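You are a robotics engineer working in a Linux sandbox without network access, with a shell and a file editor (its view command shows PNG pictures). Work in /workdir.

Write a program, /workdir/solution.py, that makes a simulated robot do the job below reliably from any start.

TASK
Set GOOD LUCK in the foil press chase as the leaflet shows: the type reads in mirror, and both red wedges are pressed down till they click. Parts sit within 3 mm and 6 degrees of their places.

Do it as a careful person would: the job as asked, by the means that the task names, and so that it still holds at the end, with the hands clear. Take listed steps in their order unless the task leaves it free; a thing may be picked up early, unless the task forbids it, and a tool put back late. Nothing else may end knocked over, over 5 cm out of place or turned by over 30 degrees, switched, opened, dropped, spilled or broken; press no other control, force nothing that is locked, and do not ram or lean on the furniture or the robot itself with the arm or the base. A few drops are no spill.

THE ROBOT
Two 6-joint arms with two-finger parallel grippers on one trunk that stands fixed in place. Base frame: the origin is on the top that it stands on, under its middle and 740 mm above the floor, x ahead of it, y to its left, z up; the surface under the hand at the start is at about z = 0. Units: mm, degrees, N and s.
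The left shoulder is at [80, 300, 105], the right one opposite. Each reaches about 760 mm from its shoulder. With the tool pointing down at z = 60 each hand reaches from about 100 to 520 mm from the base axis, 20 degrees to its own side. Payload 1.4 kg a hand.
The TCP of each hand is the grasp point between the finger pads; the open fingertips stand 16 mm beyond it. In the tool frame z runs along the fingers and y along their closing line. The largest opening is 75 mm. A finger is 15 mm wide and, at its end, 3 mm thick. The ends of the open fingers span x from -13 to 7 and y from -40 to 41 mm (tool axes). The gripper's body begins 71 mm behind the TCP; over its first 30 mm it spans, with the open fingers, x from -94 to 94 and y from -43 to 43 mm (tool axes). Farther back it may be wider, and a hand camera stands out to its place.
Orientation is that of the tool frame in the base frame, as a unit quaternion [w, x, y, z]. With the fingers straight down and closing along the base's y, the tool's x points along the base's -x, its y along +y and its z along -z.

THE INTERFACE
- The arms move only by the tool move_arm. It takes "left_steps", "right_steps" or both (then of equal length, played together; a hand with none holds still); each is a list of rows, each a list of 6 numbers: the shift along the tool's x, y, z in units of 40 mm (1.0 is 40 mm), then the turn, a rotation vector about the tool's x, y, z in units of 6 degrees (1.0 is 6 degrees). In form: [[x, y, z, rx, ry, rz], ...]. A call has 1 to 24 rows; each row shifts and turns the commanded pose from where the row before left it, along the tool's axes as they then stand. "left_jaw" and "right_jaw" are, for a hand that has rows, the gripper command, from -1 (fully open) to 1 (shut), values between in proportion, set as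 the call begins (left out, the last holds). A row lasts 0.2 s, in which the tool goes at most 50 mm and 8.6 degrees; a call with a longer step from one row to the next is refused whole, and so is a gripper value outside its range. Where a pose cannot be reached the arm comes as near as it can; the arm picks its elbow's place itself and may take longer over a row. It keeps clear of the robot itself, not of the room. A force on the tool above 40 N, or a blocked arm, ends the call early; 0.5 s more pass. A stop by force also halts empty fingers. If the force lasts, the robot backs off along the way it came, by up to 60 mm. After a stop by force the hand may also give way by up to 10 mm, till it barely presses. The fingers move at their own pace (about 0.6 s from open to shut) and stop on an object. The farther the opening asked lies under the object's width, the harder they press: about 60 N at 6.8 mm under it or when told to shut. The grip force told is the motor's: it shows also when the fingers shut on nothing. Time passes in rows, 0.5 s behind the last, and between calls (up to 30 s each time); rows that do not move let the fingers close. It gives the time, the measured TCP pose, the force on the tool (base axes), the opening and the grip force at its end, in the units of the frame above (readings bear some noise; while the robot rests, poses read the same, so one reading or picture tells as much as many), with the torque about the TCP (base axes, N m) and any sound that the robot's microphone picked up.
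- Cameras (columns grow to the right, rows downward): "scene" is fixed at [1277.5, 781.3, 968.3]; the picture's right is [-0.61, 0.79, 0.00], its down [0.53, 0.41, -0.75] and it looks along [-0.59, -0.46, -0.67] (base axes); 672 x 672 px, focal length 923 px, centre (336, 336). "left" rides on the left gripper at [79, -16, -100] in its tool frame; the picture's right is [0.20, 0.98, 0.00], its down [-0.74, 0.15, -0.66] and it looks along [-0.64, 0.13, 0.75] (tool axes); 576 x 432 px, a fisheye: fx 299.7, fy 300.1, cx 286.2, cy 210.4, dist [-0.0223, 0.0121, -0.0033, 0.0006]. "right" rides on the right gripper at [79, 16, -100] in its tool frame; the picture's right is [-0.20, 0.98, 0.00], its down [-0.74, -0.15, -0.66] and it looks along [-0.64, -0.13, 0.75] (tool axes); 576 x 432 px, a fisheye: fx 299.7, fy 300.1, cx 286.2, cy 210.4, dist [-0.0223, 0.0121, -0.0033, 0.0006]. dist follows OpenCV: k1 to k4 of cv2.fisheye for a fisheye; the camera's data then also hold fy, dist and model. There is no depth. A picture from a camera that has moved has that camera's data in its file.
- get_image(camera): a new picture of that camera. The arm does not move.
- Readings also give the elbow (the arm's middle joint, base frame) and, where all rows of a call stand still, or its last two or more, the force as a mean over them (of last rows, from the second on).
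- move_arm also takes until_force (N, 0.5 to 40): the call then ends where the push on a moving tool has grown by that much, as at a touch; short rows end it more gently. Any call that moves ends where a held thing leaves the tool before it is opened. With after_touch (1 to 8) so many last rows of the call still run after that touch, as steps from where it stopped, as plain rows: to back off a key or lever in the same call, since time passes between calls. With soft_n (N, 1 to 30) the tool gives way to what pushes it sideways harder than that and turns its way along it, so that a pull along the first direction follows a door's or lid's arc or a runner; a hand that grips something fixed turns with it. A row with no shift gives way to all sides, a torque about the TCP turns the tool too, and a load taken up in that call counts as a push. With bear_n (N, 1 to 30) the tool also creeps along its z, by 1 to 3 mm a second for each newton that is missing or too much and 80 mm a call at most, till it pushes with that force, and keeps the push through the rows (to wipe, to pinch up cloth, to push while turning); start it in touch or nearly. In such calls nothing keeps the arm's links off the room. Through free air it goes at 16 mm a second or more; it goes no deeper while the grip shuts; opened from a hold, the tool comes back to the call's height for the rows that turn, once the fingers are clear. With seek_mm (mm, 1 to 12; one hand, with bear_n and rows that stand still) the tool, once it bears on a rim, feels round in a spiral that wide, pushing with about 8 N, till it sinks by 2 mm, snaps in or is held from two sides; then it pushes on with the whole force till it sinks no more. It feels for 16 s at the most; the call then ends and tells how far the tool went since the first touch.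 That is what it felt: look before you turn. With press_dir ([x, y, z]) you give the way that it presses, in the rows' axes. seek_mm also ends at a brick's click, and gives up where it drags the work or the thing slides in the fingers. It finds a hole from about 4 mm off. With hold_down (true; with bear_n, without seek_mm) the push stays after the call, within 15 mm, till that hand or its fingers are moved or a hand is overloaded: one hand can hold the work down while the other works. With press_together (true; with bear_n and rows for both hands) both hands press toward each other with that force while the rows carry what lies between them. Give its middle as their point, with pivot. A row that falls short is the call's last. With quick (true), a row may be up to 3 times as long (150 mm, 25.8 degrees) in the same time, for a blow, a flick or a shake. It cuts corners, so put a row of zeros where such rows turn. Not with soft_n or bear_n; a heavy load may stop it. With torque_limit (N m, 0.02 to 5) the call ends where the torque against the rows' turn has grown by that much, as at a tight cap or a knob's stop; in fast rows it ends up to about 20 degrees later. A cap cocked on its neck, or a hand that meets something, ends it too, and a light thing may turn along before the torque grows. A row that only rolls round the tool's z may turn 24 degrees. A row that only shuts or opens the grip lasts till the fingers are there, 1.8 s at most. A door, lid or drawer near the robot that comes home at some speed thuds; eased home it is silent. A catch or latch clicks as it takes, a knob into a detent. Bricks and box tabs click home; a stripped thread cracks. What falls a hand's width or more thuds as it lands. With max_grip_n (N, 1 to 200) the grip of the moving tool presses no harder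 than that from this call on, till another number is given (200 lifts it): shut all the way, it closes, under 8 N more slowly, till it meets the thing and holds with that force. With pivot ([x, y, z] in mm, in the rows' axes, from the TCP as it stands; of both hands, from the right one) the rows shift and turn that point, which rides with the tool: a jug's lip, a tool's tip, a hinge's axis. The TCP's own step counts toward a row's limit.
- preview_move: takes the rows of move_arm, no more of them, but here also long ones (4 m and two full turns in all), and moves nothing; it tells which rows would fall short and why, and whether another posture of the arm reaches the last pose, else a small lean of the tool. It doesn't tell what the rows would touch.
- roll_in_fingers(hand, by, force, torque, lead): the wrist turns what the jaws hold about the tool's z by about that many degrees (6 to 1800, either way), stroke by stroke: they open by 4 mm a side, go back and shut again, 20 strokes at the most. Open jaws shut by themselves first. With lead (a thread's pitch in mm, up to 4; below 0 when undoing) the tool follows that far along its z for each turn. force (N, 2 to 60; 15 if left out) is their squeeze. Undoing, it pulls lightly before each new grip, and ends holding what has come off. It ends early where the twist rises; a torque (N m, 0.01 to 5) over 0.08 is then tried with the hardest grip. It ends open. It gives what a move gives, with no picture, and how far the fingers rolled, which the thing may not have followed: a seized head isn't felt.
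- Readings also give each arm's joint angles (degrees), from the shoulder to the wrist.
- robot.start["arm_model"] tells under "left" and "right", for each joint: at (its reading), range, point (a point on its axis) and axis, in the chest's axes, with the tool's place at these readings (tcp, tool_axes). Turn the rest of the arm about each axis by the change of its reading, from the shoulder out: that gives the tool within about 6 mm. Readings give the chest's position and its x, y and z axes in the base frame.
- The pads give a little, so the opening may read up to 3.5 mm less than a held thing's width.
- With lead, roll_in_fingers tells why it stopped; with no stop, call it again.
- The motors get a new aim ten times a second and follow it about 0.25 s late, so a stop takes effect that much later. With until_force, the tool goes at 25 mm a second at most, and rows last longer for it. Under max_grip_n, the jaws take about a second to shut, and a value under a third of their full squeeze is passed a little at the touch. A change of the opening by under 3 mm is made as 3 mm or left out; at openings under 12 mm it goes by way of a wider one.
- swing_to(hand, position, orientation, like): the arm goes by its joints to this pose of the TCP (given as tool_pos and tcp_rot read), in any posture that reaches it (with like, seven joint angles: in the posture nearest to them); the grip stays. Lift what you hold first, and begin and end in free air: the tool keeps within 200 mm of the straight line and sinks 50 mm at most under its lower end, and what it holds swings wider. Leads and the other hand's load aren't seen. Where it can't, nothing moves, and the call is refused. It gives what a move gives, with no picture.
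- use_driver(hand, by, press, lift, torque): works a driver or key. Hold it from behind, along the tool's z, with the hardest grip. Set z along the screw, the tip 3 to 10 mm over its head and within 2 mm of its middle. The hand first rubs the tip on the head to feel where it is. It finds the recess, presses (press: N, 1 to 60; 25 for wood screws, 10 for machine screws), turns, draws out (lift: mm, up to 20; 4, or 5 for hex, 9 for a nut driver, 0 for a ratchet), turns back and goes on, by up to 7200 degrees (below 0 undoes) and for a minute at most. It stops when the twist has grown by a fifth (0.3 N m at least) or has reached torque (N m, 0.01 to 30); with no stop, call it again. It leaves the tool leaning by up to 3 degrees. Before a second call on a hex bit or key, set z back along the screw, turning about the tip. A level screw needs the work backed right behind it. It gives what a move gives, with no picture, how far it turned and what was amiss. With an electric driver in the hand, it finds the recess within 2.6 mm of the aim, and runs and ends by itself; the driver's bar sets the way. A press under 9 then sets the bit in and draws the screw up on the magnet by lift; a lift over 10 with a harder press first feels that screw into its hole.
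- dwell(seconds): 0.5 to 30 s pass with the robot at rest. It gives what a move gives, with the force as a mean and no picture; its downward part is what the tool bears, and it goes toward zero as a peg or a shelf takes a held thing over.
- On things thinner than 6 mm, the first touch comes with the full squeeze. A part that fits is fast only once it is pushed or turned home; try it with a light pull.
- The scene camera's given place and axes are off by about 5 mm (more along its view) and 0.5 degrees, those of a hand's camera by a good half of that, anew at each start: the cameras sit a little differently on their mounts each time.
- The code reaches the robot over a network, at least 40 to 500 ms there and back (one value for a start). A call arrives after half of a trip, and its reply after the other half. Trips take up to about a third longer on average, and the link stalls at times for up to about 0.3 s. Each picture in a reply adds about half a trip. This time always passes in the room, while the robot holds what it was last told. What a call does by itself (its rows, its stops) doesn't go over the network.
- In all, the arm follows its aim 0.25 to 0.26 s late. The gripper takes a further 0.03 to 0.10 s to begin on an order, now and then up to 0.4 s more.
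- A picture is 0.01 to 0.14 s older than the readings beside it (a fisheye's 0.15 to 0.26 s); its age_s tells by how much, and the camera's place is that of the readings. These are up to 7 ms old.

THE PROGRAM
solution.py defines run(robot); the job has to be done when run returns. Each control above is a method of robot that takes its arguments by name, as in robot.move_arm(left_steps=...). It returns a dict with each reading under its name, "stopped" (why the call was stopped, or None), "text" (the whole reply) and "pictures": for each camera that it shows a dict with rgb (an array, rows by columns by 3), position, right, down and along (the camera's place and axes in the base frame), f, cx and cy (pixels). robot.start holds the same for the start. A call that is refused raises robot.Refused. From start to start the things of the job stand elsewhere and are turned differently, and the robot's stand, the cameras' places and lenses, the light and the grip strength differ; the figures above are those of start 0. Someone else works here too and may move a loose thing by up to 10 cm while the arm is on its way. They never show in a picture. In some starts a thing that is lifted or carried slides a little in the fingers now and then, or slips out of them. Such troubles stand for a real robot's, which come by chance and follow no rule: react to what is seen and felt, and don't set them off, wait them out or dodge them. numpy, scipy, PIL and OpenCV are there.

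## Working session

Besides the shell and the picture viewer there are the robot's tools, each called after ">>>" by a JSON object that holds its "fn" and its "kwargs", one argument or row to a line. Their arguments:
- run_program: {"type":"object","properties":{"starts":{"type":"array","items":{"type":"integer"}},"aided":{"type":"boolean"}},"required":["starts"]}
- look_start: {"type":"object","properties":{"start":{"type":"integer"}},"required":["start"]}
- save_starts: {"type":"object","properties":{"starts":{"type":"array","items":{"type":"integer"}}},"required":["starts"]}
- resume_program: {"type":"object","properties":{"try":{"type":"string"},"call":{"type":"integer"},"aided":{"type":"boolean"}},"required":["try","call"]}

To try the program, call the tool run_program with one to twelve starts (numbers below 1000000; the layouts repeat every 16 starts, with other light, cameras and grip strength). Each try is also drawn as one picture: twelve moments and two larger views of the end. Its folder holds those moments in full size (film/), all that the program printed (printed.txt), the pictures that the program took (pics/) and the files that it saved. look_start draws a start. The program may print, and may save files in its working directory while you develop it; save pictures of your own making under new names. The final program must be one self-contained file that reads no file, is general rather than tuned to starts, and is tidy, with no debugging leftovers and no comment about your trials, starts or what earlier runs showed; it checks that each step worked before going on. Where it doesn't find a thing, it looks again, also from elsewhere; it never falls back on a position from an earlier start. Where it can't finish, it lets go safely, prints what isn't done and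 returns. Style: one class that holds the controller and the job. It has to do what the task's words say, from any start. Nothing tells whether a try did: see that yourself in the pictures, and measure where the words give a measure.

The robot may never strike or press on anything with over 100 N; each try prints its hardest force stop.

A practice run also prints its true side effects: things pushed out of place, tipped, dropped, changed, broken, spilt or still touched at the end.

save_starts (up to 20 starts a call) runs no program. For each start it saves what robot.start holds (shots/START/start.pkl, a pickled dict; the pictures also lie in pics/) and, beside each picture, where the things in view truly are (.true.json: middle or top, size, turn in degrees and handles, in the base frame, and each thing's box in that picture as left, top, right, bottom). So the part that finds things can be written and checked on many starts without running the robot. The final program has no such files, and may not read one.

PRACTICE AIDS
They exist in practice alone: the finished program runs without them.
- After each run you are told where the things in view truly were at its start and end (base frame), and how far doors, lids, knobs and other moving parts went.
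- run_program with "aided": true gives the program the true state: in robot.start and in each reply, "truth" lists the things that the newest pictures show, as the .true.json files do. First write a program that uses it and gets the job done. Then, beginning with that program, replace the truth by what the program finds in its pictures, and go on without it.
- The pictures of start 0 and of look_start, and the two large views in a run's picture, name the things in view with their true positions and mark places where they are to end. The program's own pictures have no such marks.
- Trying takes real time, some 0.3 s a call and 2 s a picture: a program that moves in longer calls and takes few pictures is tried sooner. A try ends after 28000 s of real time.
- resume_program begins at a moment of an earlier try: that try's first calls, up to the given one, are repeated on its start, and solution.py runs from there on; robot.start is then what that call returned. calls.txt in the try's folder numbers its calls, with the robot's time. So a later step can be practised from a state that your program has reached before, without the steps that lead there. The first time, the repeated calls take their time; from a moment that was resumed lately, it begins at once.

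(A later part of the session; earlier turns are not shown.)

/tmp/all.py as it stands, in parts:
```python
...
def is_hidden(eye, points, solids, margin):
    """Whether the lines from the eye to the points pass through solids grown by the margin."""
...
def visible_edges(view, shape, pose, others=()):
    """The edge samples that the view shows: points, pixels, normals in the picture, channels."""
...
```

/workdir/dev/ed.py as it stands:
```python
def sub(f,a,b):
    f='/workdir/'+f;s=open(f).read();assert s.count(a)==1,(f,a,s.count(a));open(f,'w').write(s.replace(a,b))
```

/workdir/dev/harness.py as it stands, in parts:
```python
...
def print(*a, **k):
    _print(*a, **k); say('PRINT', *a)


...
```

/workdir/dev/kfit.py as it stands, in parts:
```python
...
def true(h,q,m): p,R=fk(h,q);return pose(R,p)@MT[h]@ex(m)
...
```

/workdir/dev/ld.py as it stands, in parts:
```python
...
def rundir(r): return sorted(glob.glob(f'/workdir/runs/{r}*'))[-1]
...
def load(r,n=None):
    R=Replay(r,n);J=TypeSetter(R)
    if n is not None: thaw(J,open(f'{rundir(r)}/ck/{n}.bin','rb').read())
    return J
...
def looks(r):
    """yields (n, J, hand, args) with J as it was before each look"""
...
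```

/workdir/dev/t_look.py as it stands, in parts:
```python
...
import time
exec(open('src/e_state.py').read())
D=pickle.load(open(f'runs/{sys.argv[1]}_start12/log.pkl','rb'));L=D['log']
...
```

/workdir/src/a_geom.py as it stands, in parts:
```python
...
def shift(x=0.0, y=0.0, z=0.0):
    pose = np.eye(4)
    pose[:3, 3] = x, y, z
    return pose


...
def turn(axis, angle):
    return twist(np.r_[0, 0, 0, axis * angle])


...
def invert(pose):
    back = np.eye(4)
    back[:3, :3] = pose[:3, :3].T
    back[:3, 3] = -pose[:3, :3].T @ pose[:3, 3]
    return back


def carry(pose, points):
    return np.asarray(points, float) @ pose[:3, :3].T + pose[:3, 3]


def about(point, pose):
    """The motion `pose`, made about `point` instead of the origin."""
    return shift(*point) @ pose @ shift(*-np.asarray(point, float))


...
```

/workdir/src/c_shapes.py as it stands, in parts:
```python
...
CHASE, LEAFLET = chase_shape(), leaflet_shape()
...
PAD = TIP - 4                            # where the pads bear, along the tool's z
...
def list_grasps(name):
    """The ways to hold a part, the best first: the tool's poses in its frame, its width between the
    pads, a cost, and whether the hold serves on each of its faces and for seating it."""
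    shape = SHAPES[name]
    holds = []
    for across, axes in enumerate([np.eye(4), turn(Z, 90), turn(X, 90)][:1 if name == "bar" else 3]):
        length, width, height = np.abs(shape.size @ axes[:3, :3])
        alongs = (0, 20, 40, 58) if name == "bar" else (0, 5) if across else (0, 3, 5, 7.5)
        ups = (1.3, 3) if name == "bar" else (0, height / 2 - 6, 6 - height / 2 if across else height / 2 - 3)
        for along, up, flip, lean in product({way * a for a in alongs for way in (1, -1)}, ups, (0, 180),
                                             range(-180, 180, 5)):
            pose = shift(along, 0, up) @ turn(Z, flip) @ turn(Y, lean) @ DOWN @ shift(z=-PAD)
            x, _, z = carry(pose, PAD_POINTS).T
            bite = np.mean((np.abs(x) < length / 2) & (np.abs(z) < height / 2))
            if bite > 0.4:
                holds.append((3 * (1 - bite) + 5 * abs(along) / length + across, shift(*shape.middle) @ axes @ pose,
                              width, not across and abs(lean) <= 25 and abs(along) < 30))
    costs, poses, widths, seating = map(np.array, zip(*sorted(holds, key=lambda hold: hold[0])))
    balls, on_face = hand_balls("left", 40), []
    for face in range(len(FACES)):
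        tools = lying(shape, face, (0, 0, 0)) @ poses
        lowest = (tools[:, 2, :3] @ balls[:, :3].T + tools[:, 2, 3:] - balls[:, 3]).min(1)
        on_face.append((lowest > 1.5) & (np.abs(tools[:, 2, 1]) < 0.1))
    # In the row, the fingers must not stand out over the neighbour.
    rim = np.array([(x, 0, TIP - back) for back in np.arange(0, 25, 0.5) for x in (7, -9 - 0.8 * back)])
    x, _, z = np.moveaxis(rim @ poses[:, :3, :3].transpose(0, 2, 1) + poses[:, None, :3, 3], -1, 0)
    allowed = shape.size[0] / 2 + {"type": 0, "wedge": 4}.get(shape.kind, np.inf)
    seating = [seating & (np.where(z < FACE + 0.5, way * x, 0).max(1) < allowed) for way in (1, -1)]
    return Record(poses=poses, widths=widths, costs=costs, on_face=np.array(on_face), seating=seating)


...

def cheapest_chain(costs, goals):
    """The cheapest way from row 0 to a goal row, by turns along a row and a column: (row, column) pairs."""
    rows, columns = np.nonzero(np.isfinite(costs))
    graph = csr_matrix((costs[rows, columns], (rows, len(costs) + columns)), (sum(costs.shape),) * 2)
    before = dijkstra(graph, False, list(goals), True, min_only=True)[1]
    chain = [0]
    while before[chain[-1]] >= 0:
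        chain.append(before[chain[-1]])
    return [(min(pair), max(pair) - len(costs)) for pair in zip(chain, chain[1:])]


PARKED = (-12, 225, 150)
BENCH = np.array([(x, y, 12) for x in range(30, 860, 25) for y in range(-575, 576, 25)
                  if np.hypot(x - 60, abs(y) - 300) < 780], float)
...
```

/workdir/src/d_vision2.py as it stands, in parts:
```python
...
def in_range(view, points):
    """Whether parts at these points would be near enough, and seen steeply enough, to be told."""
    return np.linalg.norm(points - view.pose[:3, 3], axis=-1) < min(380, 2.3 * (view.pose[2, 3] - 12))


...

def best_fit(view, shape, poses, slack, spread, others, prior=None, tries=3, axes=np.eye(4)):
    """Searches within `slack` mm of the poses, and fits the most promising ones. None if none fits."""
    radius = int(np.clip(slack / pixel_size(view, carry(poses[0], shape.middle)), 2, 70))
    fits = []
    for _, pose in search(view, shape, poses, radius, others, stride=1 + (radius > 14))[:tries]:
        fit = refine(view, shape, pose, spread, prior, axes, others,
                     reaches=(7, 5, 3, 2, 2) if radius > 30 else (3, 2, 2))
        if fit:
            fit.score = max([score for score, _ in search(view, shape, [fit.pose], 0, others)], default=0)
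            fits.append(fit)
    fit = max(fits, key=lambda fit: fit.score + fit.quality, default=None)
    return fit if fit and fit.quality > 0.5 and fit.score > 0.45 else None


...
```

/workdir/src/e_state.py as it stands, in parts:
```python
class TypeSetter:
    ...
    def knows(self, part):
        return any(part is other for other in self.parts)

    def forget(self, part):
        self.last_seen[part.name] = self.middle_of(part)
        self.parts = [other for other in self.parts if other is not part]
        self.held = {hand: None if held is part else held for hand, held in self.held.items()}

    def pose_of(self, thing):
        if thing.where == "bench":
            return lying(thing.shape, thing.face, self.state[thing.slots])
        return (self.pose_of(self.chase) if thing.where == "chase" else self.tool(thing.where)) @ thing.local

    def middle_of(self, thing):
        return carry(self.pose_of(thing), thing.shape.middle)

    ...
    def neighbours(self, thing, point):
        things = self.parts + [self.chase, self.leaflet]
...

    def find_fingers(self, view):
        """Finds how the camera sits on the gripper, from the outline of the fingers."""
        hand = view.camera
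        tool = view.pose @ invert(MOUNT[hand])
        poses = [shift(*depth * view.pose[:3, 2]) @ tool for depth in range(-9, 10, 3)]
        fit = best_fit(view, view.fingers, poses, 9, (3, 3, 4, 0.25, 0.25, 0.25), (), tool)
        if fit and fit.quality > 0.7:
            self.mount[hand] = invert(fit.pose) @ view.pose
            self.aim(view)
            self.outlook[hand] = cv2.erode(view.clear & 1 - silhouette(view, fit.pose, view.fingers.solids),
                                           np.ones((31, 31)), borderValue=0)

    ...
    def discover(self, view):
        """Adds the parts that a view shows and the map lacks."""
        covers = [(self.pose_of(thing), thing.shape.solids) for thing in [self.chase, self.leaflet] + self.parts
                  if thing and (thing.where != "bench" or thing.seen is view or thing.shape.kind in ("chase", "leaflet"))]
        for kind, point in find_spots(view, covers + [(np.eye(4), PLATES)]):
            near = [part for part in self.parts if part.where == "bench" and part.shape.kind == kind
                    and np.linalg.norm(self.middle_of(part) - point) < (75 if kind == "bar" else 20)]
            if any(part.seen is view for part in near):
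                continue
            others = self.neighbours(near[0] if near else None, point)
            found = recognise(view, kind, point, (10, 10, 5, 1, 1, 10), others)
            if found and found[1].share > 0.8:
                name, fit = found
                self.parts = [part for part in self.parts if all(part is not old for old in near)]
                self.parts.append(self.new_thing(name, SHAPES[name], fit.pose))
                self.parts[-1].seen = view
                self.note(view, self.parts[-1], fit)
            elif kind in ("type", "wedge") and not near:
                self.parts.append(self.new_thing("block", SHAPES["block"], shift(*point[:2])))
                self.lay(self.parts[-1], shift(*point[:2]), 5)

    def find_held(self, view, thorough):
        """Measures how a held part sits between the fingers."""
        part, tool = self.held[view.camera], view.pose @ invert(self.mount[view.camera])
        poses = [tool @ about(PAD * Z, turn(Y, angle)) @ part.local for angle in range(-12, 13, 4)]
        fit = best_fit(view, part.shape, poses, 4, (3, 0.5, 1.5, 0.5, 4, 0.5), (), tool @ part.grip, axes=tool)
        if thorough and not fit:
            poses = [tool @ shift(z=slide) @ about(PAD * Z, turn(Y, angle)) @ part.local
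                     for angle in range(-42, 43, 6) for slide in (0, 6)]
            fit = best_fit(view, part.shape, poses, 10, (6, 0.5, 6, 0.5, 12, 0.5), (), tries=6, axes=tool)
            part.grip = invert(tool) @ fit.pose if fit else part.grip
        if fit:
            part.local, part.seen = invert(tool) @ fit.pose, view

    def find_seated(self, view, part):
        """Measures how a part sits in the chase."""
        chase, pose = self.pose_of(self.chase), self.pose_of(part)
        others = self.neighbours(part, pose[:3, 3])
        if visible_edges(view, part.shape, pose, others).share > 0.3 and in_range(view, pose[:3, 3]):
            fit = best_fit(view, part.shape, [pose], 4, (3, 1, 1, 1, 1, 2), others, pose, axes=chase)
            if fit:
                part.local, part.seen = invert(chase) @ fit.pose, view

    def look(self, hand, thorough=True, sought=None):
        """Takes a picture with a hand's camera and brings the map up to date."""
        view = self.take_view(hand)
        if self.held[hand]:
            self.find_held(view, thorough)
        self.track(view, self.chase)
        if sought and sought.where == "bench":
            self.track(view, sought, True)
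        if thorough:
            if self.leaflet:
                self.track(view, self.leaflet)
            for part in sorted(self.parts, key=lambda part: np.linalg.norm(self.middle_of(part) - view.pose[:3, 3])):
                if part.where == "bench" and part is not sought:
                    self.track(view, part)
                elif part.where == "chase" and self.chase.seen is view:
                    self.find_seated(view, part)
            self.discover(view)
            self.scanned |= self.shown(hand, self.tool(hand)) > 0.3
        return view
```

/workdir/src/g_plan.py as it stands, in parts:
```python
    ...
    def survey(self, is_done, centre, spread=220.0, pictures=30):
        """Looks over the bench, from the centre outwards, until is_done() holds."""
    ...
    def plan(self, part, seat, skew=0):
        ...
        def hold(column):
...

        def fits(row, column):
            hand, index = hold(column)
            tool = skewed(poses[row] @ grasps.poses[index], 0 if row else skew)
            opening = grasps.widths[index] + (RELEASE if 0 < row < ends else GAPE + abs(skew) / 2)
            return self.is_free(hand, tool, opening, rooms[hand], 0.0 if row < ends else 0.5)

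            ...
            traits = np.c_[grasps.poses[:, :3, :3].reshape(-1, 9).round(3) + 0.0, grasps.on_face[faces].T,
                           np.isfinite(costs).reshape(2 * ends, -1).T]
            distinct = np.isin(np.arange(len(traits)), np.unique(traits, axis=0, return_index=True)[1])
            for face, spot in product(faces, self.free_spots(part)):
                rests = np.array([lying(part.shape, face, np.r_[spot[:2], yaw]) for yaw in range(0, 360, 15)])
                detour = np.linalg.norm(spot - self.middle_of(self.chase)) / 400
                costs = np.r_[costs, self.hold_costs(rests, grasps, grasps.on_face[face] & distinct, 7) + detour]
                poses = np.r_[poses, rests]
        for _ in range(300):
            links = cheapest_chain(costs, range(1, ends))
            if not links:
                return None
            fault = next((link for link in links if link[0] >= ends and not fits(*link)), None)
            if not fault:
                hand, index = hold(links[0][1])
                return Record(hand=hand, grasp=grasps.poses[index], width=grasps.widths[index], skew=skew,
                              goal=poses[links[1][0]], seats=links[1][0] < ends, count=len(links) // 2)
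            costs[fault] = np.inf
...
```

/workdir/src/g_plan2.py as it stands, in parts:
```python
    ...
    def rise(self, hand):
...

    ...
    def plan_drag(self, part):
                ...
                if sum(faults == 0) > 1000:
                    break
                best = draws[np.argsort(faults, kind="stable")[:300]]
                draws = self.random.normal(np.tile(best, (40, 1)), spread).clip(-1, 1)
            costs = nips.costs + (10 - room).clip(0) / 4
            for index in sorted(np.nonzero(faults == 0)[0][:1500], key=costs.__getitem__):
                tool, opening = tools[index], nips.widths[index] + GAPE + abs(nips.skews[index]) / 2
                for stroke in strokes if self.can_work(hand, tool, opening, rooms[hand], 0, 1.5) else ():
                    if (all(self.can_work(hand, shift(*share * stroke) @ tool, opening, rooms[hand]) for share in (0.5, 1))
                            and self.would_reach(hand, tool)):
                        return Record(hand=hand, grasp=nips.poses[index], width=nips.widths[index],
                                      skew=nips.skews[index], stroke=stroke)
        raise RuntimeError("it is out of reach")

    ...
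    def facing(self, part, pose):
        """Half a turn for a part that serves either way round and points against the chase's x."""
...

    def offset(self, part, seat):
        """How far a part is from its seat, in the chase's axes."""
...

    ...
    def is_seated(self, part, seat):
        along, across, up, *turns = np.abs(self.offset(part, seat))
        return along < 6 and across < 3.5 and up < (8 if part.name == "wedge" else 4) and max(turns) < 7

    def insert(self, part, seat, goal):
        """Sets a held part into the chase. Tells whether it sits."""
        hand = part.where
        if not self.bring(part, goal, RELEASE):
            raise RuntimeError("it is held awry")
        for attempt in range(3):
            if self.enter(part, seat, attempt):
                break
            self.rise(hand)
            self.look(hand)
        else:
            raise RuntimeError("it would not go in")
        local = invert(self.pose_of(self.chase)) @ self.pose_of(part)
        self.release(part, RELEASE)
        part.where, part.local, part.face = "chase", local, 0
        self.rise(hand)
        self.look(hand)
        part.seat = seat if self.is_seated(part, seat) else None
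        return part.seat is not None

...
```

```bash
cd /workdir && python - <<'E'
exec(open('dev/ed.py').read())
s=open('src/c_shapes.py').read()
a=s.index('def cheapest_chain');b=s.index('PARKED =')
s=s[:a]+'''def cheapest_chain(costs, goals, fits):
    """The cheapest way from row 0 to a goal row, by turns along a row and a column: (row, column) pairs that fit."""
    rows, columns = np.nonzero(np.isfinite(costs))
    graph = csr_matrix((costs[rows, columns], (rows, len(costs) + columns)), (sum(costs.shape),) * 2)
    for _ in range(400):
        before = dijkstra(graph, False, list(goals), True, limit=1000, min_only=True)[1]
        chain = [0]
        while before[chain[-1]] >= 0:
            chain.append(before[chain[-1]])
        links = [(min(pair), max(pair) - len(costs)) for pair in zip(chain, chain[1:])]
        faults = [link for link in links if not fits(*link)]
        if not faults:
            return links
        for row, column in faults:
            graph[row, len(costs) + column] = 2000
    return []


'''+s[b:]
open('src/c_shapes.py','w').write(s)
s=open('src/g_plan.py').read()
a=s.index('        for _ in range(300):\n            links')
s=s[:a]+'''        links = cheapest_chain(costs, range(1, ends), fits)
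        if not links:
            return None
        hand, index = hold(links[0][1])
        return Record(hand=hand, grasp=grasps.poses[index], width=grasps.widths[index], skew=skew,
                      goal=poses[links[1][0]], seats=links[1][0] < ends, count=len(links) // 2)

'''
s=s.replace("        def fits(row, column):","        @cache\n        def fits(row, column):").replace("rooms[hand], 0.0 if row < ends else 0.5)","rooms[hand])")
open('src/g_plan.py','w').write(s)
sub('src/c_shapes.py','on_face.append((lowest > 1.5)','on_face.append((lowest > 1.55)')
E
export OMP_NUM_THREADS=1 OPENBLAS_NUM_THREADS=1; (timeout 250 python dev/t_hard.py spacer wedge > /tmp/h1.txt 2>&1 &  timeout 250 python dev/t_hard.py L bar > /tmp/h2.txt 2>&1; wait); tail -n 30 /tmp/h1.txt /tmp/h2.txt | cut -c1-220
```

```text
==> /tmp/h1.txt <==
spacer 1 l0s0(2s) l-50s0(1s) l-5s0(1s) 
spacer 3 r0s0(2s) r40s0(2s) r0s0(1s) 
wedge 2 l-5s0(2s) r-50s0(1s) r-5s0(1s) 
wedge 3 r0s0(1s) r40s0(2s) r-5s0(1s) 
wedge 5 [nip r z[ 0.04 -0.12 -0.99] sk5 [10. 69.] 17s] [nip r z[ 0.01  0.1  -0.99] sk-3 [-39.  58.] 15s] [nip r z[-0.06  0.05 -1.  ] sk3 [  8. -70.] 18s] [nip r z[-0.02  0.02 -1.  ] sk4 [ 7. 70.] 19s] [nip r z[-0.06 -0.0

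==> /tmp/h2.txt <==
L 1 l-5s0(2s) r-50s0(2s) r0s0(1s) 
L 2 l-5s0(2s) r-50s0(2s) r0s0(2s) 
L 3 r0s0(1s) r-50s0(1s) r0s0(1s) 
L 4 r40s0(1s) r0s0(1s) 
L 5 l-5s0(4s) r-50s0(3s) l-50s0(2s) r5s0(2s) 
bar 1 l15s0(1s) l65s0(1s) 
bar 3 FAIL [ 200. -130.    9.]
```

```bash
cd /workdir && python - <<'E'
exec(open('dev/ed.py').read())
sub('src/c_shapes.py','''(0, height / 2 - 6, 6 - height / 2 if across else height / 2 - 3)''','''(0, height / 2 - 6, 6 - height / 2, height / 2 - 3)[:4 - (across > 0)]''')
sub('src/d_vision2.py','prior=None, tries=3, axes=np.eye(4)):','prior=None, tries=3, axes=np.eye(4), least=0.45):')
sub('src/d_vision2.py','fit.score > 0.45 else None','fit.score > least else None')
s=open('src/e_state.py').read()
a=s.index('    def find_held');b=s.index('    def look(')
s=s[:a]+'''    def find_held(self, view, thorough):
        """Measures how a held part sits between the fingers."""
        part, tool = self.held[view.camera], view.pose @ invert(self.mount[view.camera])
        poses = [tool @ about(PAD * Z, turn(Y, angle)) @ part.local for angle in range(-12, 13, 4)]
        fit = best_fit(view, part.shape, poses, 4, (3, 0.5, 1.5, 0.5, 4, 0.5), (), tool @ part.grip, axes=tool, least=0.4)
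        if thorough and not fit and part.name != "spacer":
            poses = [tool @ shift(z=slide) @ about(PAD * Z, turn(Y, angle)) @ part.local
                     for angle in range(-42, 43, 6) for slide in (0, 6)]
            fit = best_fit(view, part.shape, poses, 10, (6, 0.5, 6, 0.5, 12, 0.5), (), tries=6, axes=tool)
            part.grip = invert(tool) @ fit.pose if fit else part.grip
        if fit:
            part.local, part.seen = invert(tool) @ fit.pose, view

    def find_seated(self, view, part, sought):
        """Measures how a part lies in the chase. One that was seen in its seat can only have slid along the row."""
        chase, pose = self.pose_of(self.chase), self.pose_of(part)
        others = self.neighbours(part, pose[:3, 3])
        if visible_edges(view, part.shape, pose, others).share < 0.25 or not in_range(view, pose[:3, 3]):
            return
        rest = pose if part.seat is None else chase @ shift(self.offset(part, part.seat)[0]) @ part.seat @ self.facing(part, pose)
        poses = [pose] + [shift(*along * chase[:3, 0]) @ rest for along in (0, -3, 3, -6, 6, -9)]
        spread = (6, 2, 2.5, 5, 5, 5) if sought or part.seat is None else (6, 1, 0.5, 1, 1, 2)
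        fit = best_fit(view, part.shape, poses, 3, spread, others, rest, axes=chase, least=0.3 if part.name == "bar" else 0.45)
        if fit:
            part.local, part.seen = invert(chase) @ fit.pose, view

'''+s[b:]
s=s.replace('''                elif part.where == "chase" and self.chase.seen is view:
                    self.find_seated(view, part)
''','''                elif part.where == "chase" and self.chase.seen is view:
                    self.find_seated(view, part, part.seen is None)
''')
s=s.replace('''            if any(part.seen is view for part in near):
                continue
''','''            if any(part.seen is view for part in near) or kind in ("spacer", "bar") and self.hidden_by_leaflet(view.pose, point[None], 10):
                continue
''')
s=s.replace('''    def find_fingers(''','''    def hidden_by_leaflet(self, camera, points, margin):
        if not self.leaflet:
            return np.zeros(len(points), bool)
        back = invert(self.pose_of(self.leaflet))
        return is_hidden(carry(back, camera[:3, 3]), carry(back, points), LEAFLET.solids, margin)

    def find_fingers(''')
open('src/e_state.py','w').write(s)
sub('src/g_plan.py','''        if self.leaflet:
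            back = invert(self.pose_of(self.leaflet))
            clear &= ~is_hidden(carry(back, eye), carry(back, BENCH), LEAFLET.solids, 5)
''','''        clear &= ~self.hidden_by_leaflet(view.pose, BENCH, 5)
''')
sub('src/g_plan2.py','''        part.where, part.local, part.face = "chase", local, 0
        self.rise(hand)
        self.look(hand)
        part.seat = seat if self.is_seated(part, seat) else None
''','''        part.where, part.local, part.face, part.seat, part.seen = "chase", local, 0, seat, None
        self.rise(hand)
        self.look(hand)
        if not self.survey(lambda: part.seen, self.middle_of(part), 40, 4):
            self.forget(part)
            raise RuntimeError("it was not seen in the chase")
        part.seat = seat if self.is_seated(part, seat) else None
''')
sub('src/g_plan2.py','return along < 6 and across < 3.5 and up < (8 if part.name == "wedge" else 4) and max(turns) < 7','return along < 7 and across < 3 and up < (8 if part.name == "wedge" else 3) and max(turns) < 8')
E
cat > dev/t_reg.py <<'E'
import json
def say(*a,**k): pass
def overlay(*a,**k): pass
def tname(t):
    n=t['name'].split();return n[1].upper() if n[0]=='letter' else n[-1]
for r in sys.argv[1:]:
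    lay=int(rundir(r).split('start')[-1])%16
    T={(tname(t),*t['centre'][:2]) for c in('scene','left','right') for t in json.load(open(f'/workdir/shots/{lay}/pics/000_{c}.true.json'))['things']}
    ev=[];st=[];t0=time.time();k=0
    for n,J,hand,a in looks(r):
        old=list(J.parts);fresh=[p for p in old if p.where=='chase' and p.seat is None]
        for p in old:
            if p.where=='chase' and p not in fresh: p.seen=1
        v=J.look(hand,*a);k+=1
        for p in J.parts:
            m=J.middle_of(p)[:2]
            if not any(p is o for o in old) and p.name!='block':
                near=[t for t in T if np.hypot(*(m-t[1:]))<18]
                if not near or near[0][0]!=p.name: ev.append(f'{n}:+{p.name}{p.face}{m.round().astype(int)}'+(f'is {near[0][0]}' if near else ''))
        for p in old:
            if not J.knows(p) and p.name!='block' and not any(o.name==p.name and np.linalg.norm(J.middle_of(o)-J.middle_of(p))<12 for o in J.parts): ev.append(f'{n}:-{p.name}{J.middle_of(p)[:2].round().astype(int)}')
        for p in fresh: st.append(f'{n}:{p.name}'+(str(J.offset(p,shift(*p.local[:2,3]*[1,0]+[0,22*np.sign(p.local[1,3])*(p.name!="bar")],6)).round(1)[1:]) if p.seen is v else ' unseen'))
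    print(r,k,round(time.time()-t0),*ev);print('   ',*st)
E
export OMP_NUM_THREADS=1; (W=1500 dev/py dev/t_reg.py 018_start31 018_start16 > /tmp/h1.txt & W=1500 dev/py dev/t_reg.py 018_start20 018_start18 >/tmp/h2.txt; wait); cat /tmp/h1.txt /tmp/h2.txt
```

```text
Traceback (most recent call last):
  File "/tmp/_run_4981.py", line 14, in <module>
    if p.where=='chase' and p not in fresh: p.seen=1
                            ^^^^^^^^^^^^^^
ValueError: The truth value of an array with more than one element is ambiguous. Use a.any() or a.all()
Traceback (most recent call last):
  File "/tmp/_run_4982.py", line 14, in <module>
    if p.where=='chase' and p not in fresh: p.seen=1
                            ^^^^^^^^^^^^^^
ValueError: The truth value of an array with more than one element is ambiguous. Use a.any() or a.all()
```

```bash
cd /workdir && ls && wc -l src/*.py && cat dev/t_reg.py
```

```text
dev
pics
runs
shots
solution.py
src
start0
   86 src/a_geom.py
  139 src/b_arm.py
  325 src/c_shapes.py
  191 src/d_vision.py
  126 src/d_vision2.py
  266 src/e_state.py
  162 src/f_motion.py
  128 src/g_plan.py
  248 src/g_plan2.py
  104 src/h_job.py
 1775 total
import json
def say(*a,**k): pass
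def overlay(*a,**k): pass
def tname(t):
    n=t['name'].split();return n[1].upper() if n[0]=='letter' else n[-1]
for r in sys.argv[1:]:
    lay=int(rundir(r).split('start')[-1])%16
    T={(tname(t),*t['centre'][:2]) for c in('scene','left','right') for t in json.load(open(f'/workdir/shots/{lay}/pics/000_{c}.true.json'))['things']}
    ev=[];st=[];t0=time.time();k=0
    for n,J,hand,a in looks(r):
        old=list(J.parts);fresh=[p for p in old if p.where=='chase' and p.seat is None]
        for p in old:
            if p.where=='chase' and p not in fresh: p.seen=1
        v=J.look(hand,*a);k+=1
        for p in J.parts:
            m=J.middle_of(p)[:2]
            if not any(p is o for o in old) and p.name!='block':
                near=[t for t in T if np.hypot(*(m-t[1:]))<18]
                if not near or near[0][0]!=p.name: ev.append(f'{n}:+{p.name}{p.face}{m.round().astype(int)}'+(f'is {near[0][0]}' if near else ''))
        for p in old:
            if not J.knows(p) and p.name!='block' and not any(o.name==p.name and np.linalg.norm(J.middle_of(o)-J.middle_of(p))<12 for o in J.parts): ev.append(f'{n}:-{p.name}{J.middle_of(p)[:2].round().astype(int)}')
        for p in fresh: st.append(f'{n}:{p.name}'+(str(J.offset(p,shift(*p.local[:2,3]*[1,0]+[0,22*np.sign(p.local[1,3])*(p.name!="bar")],6)).round(1)[1:]) if p.seen is v else ' unseen'))
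    print(r,k,round(time.time()-t0),*ev);print('   ',*st)
```

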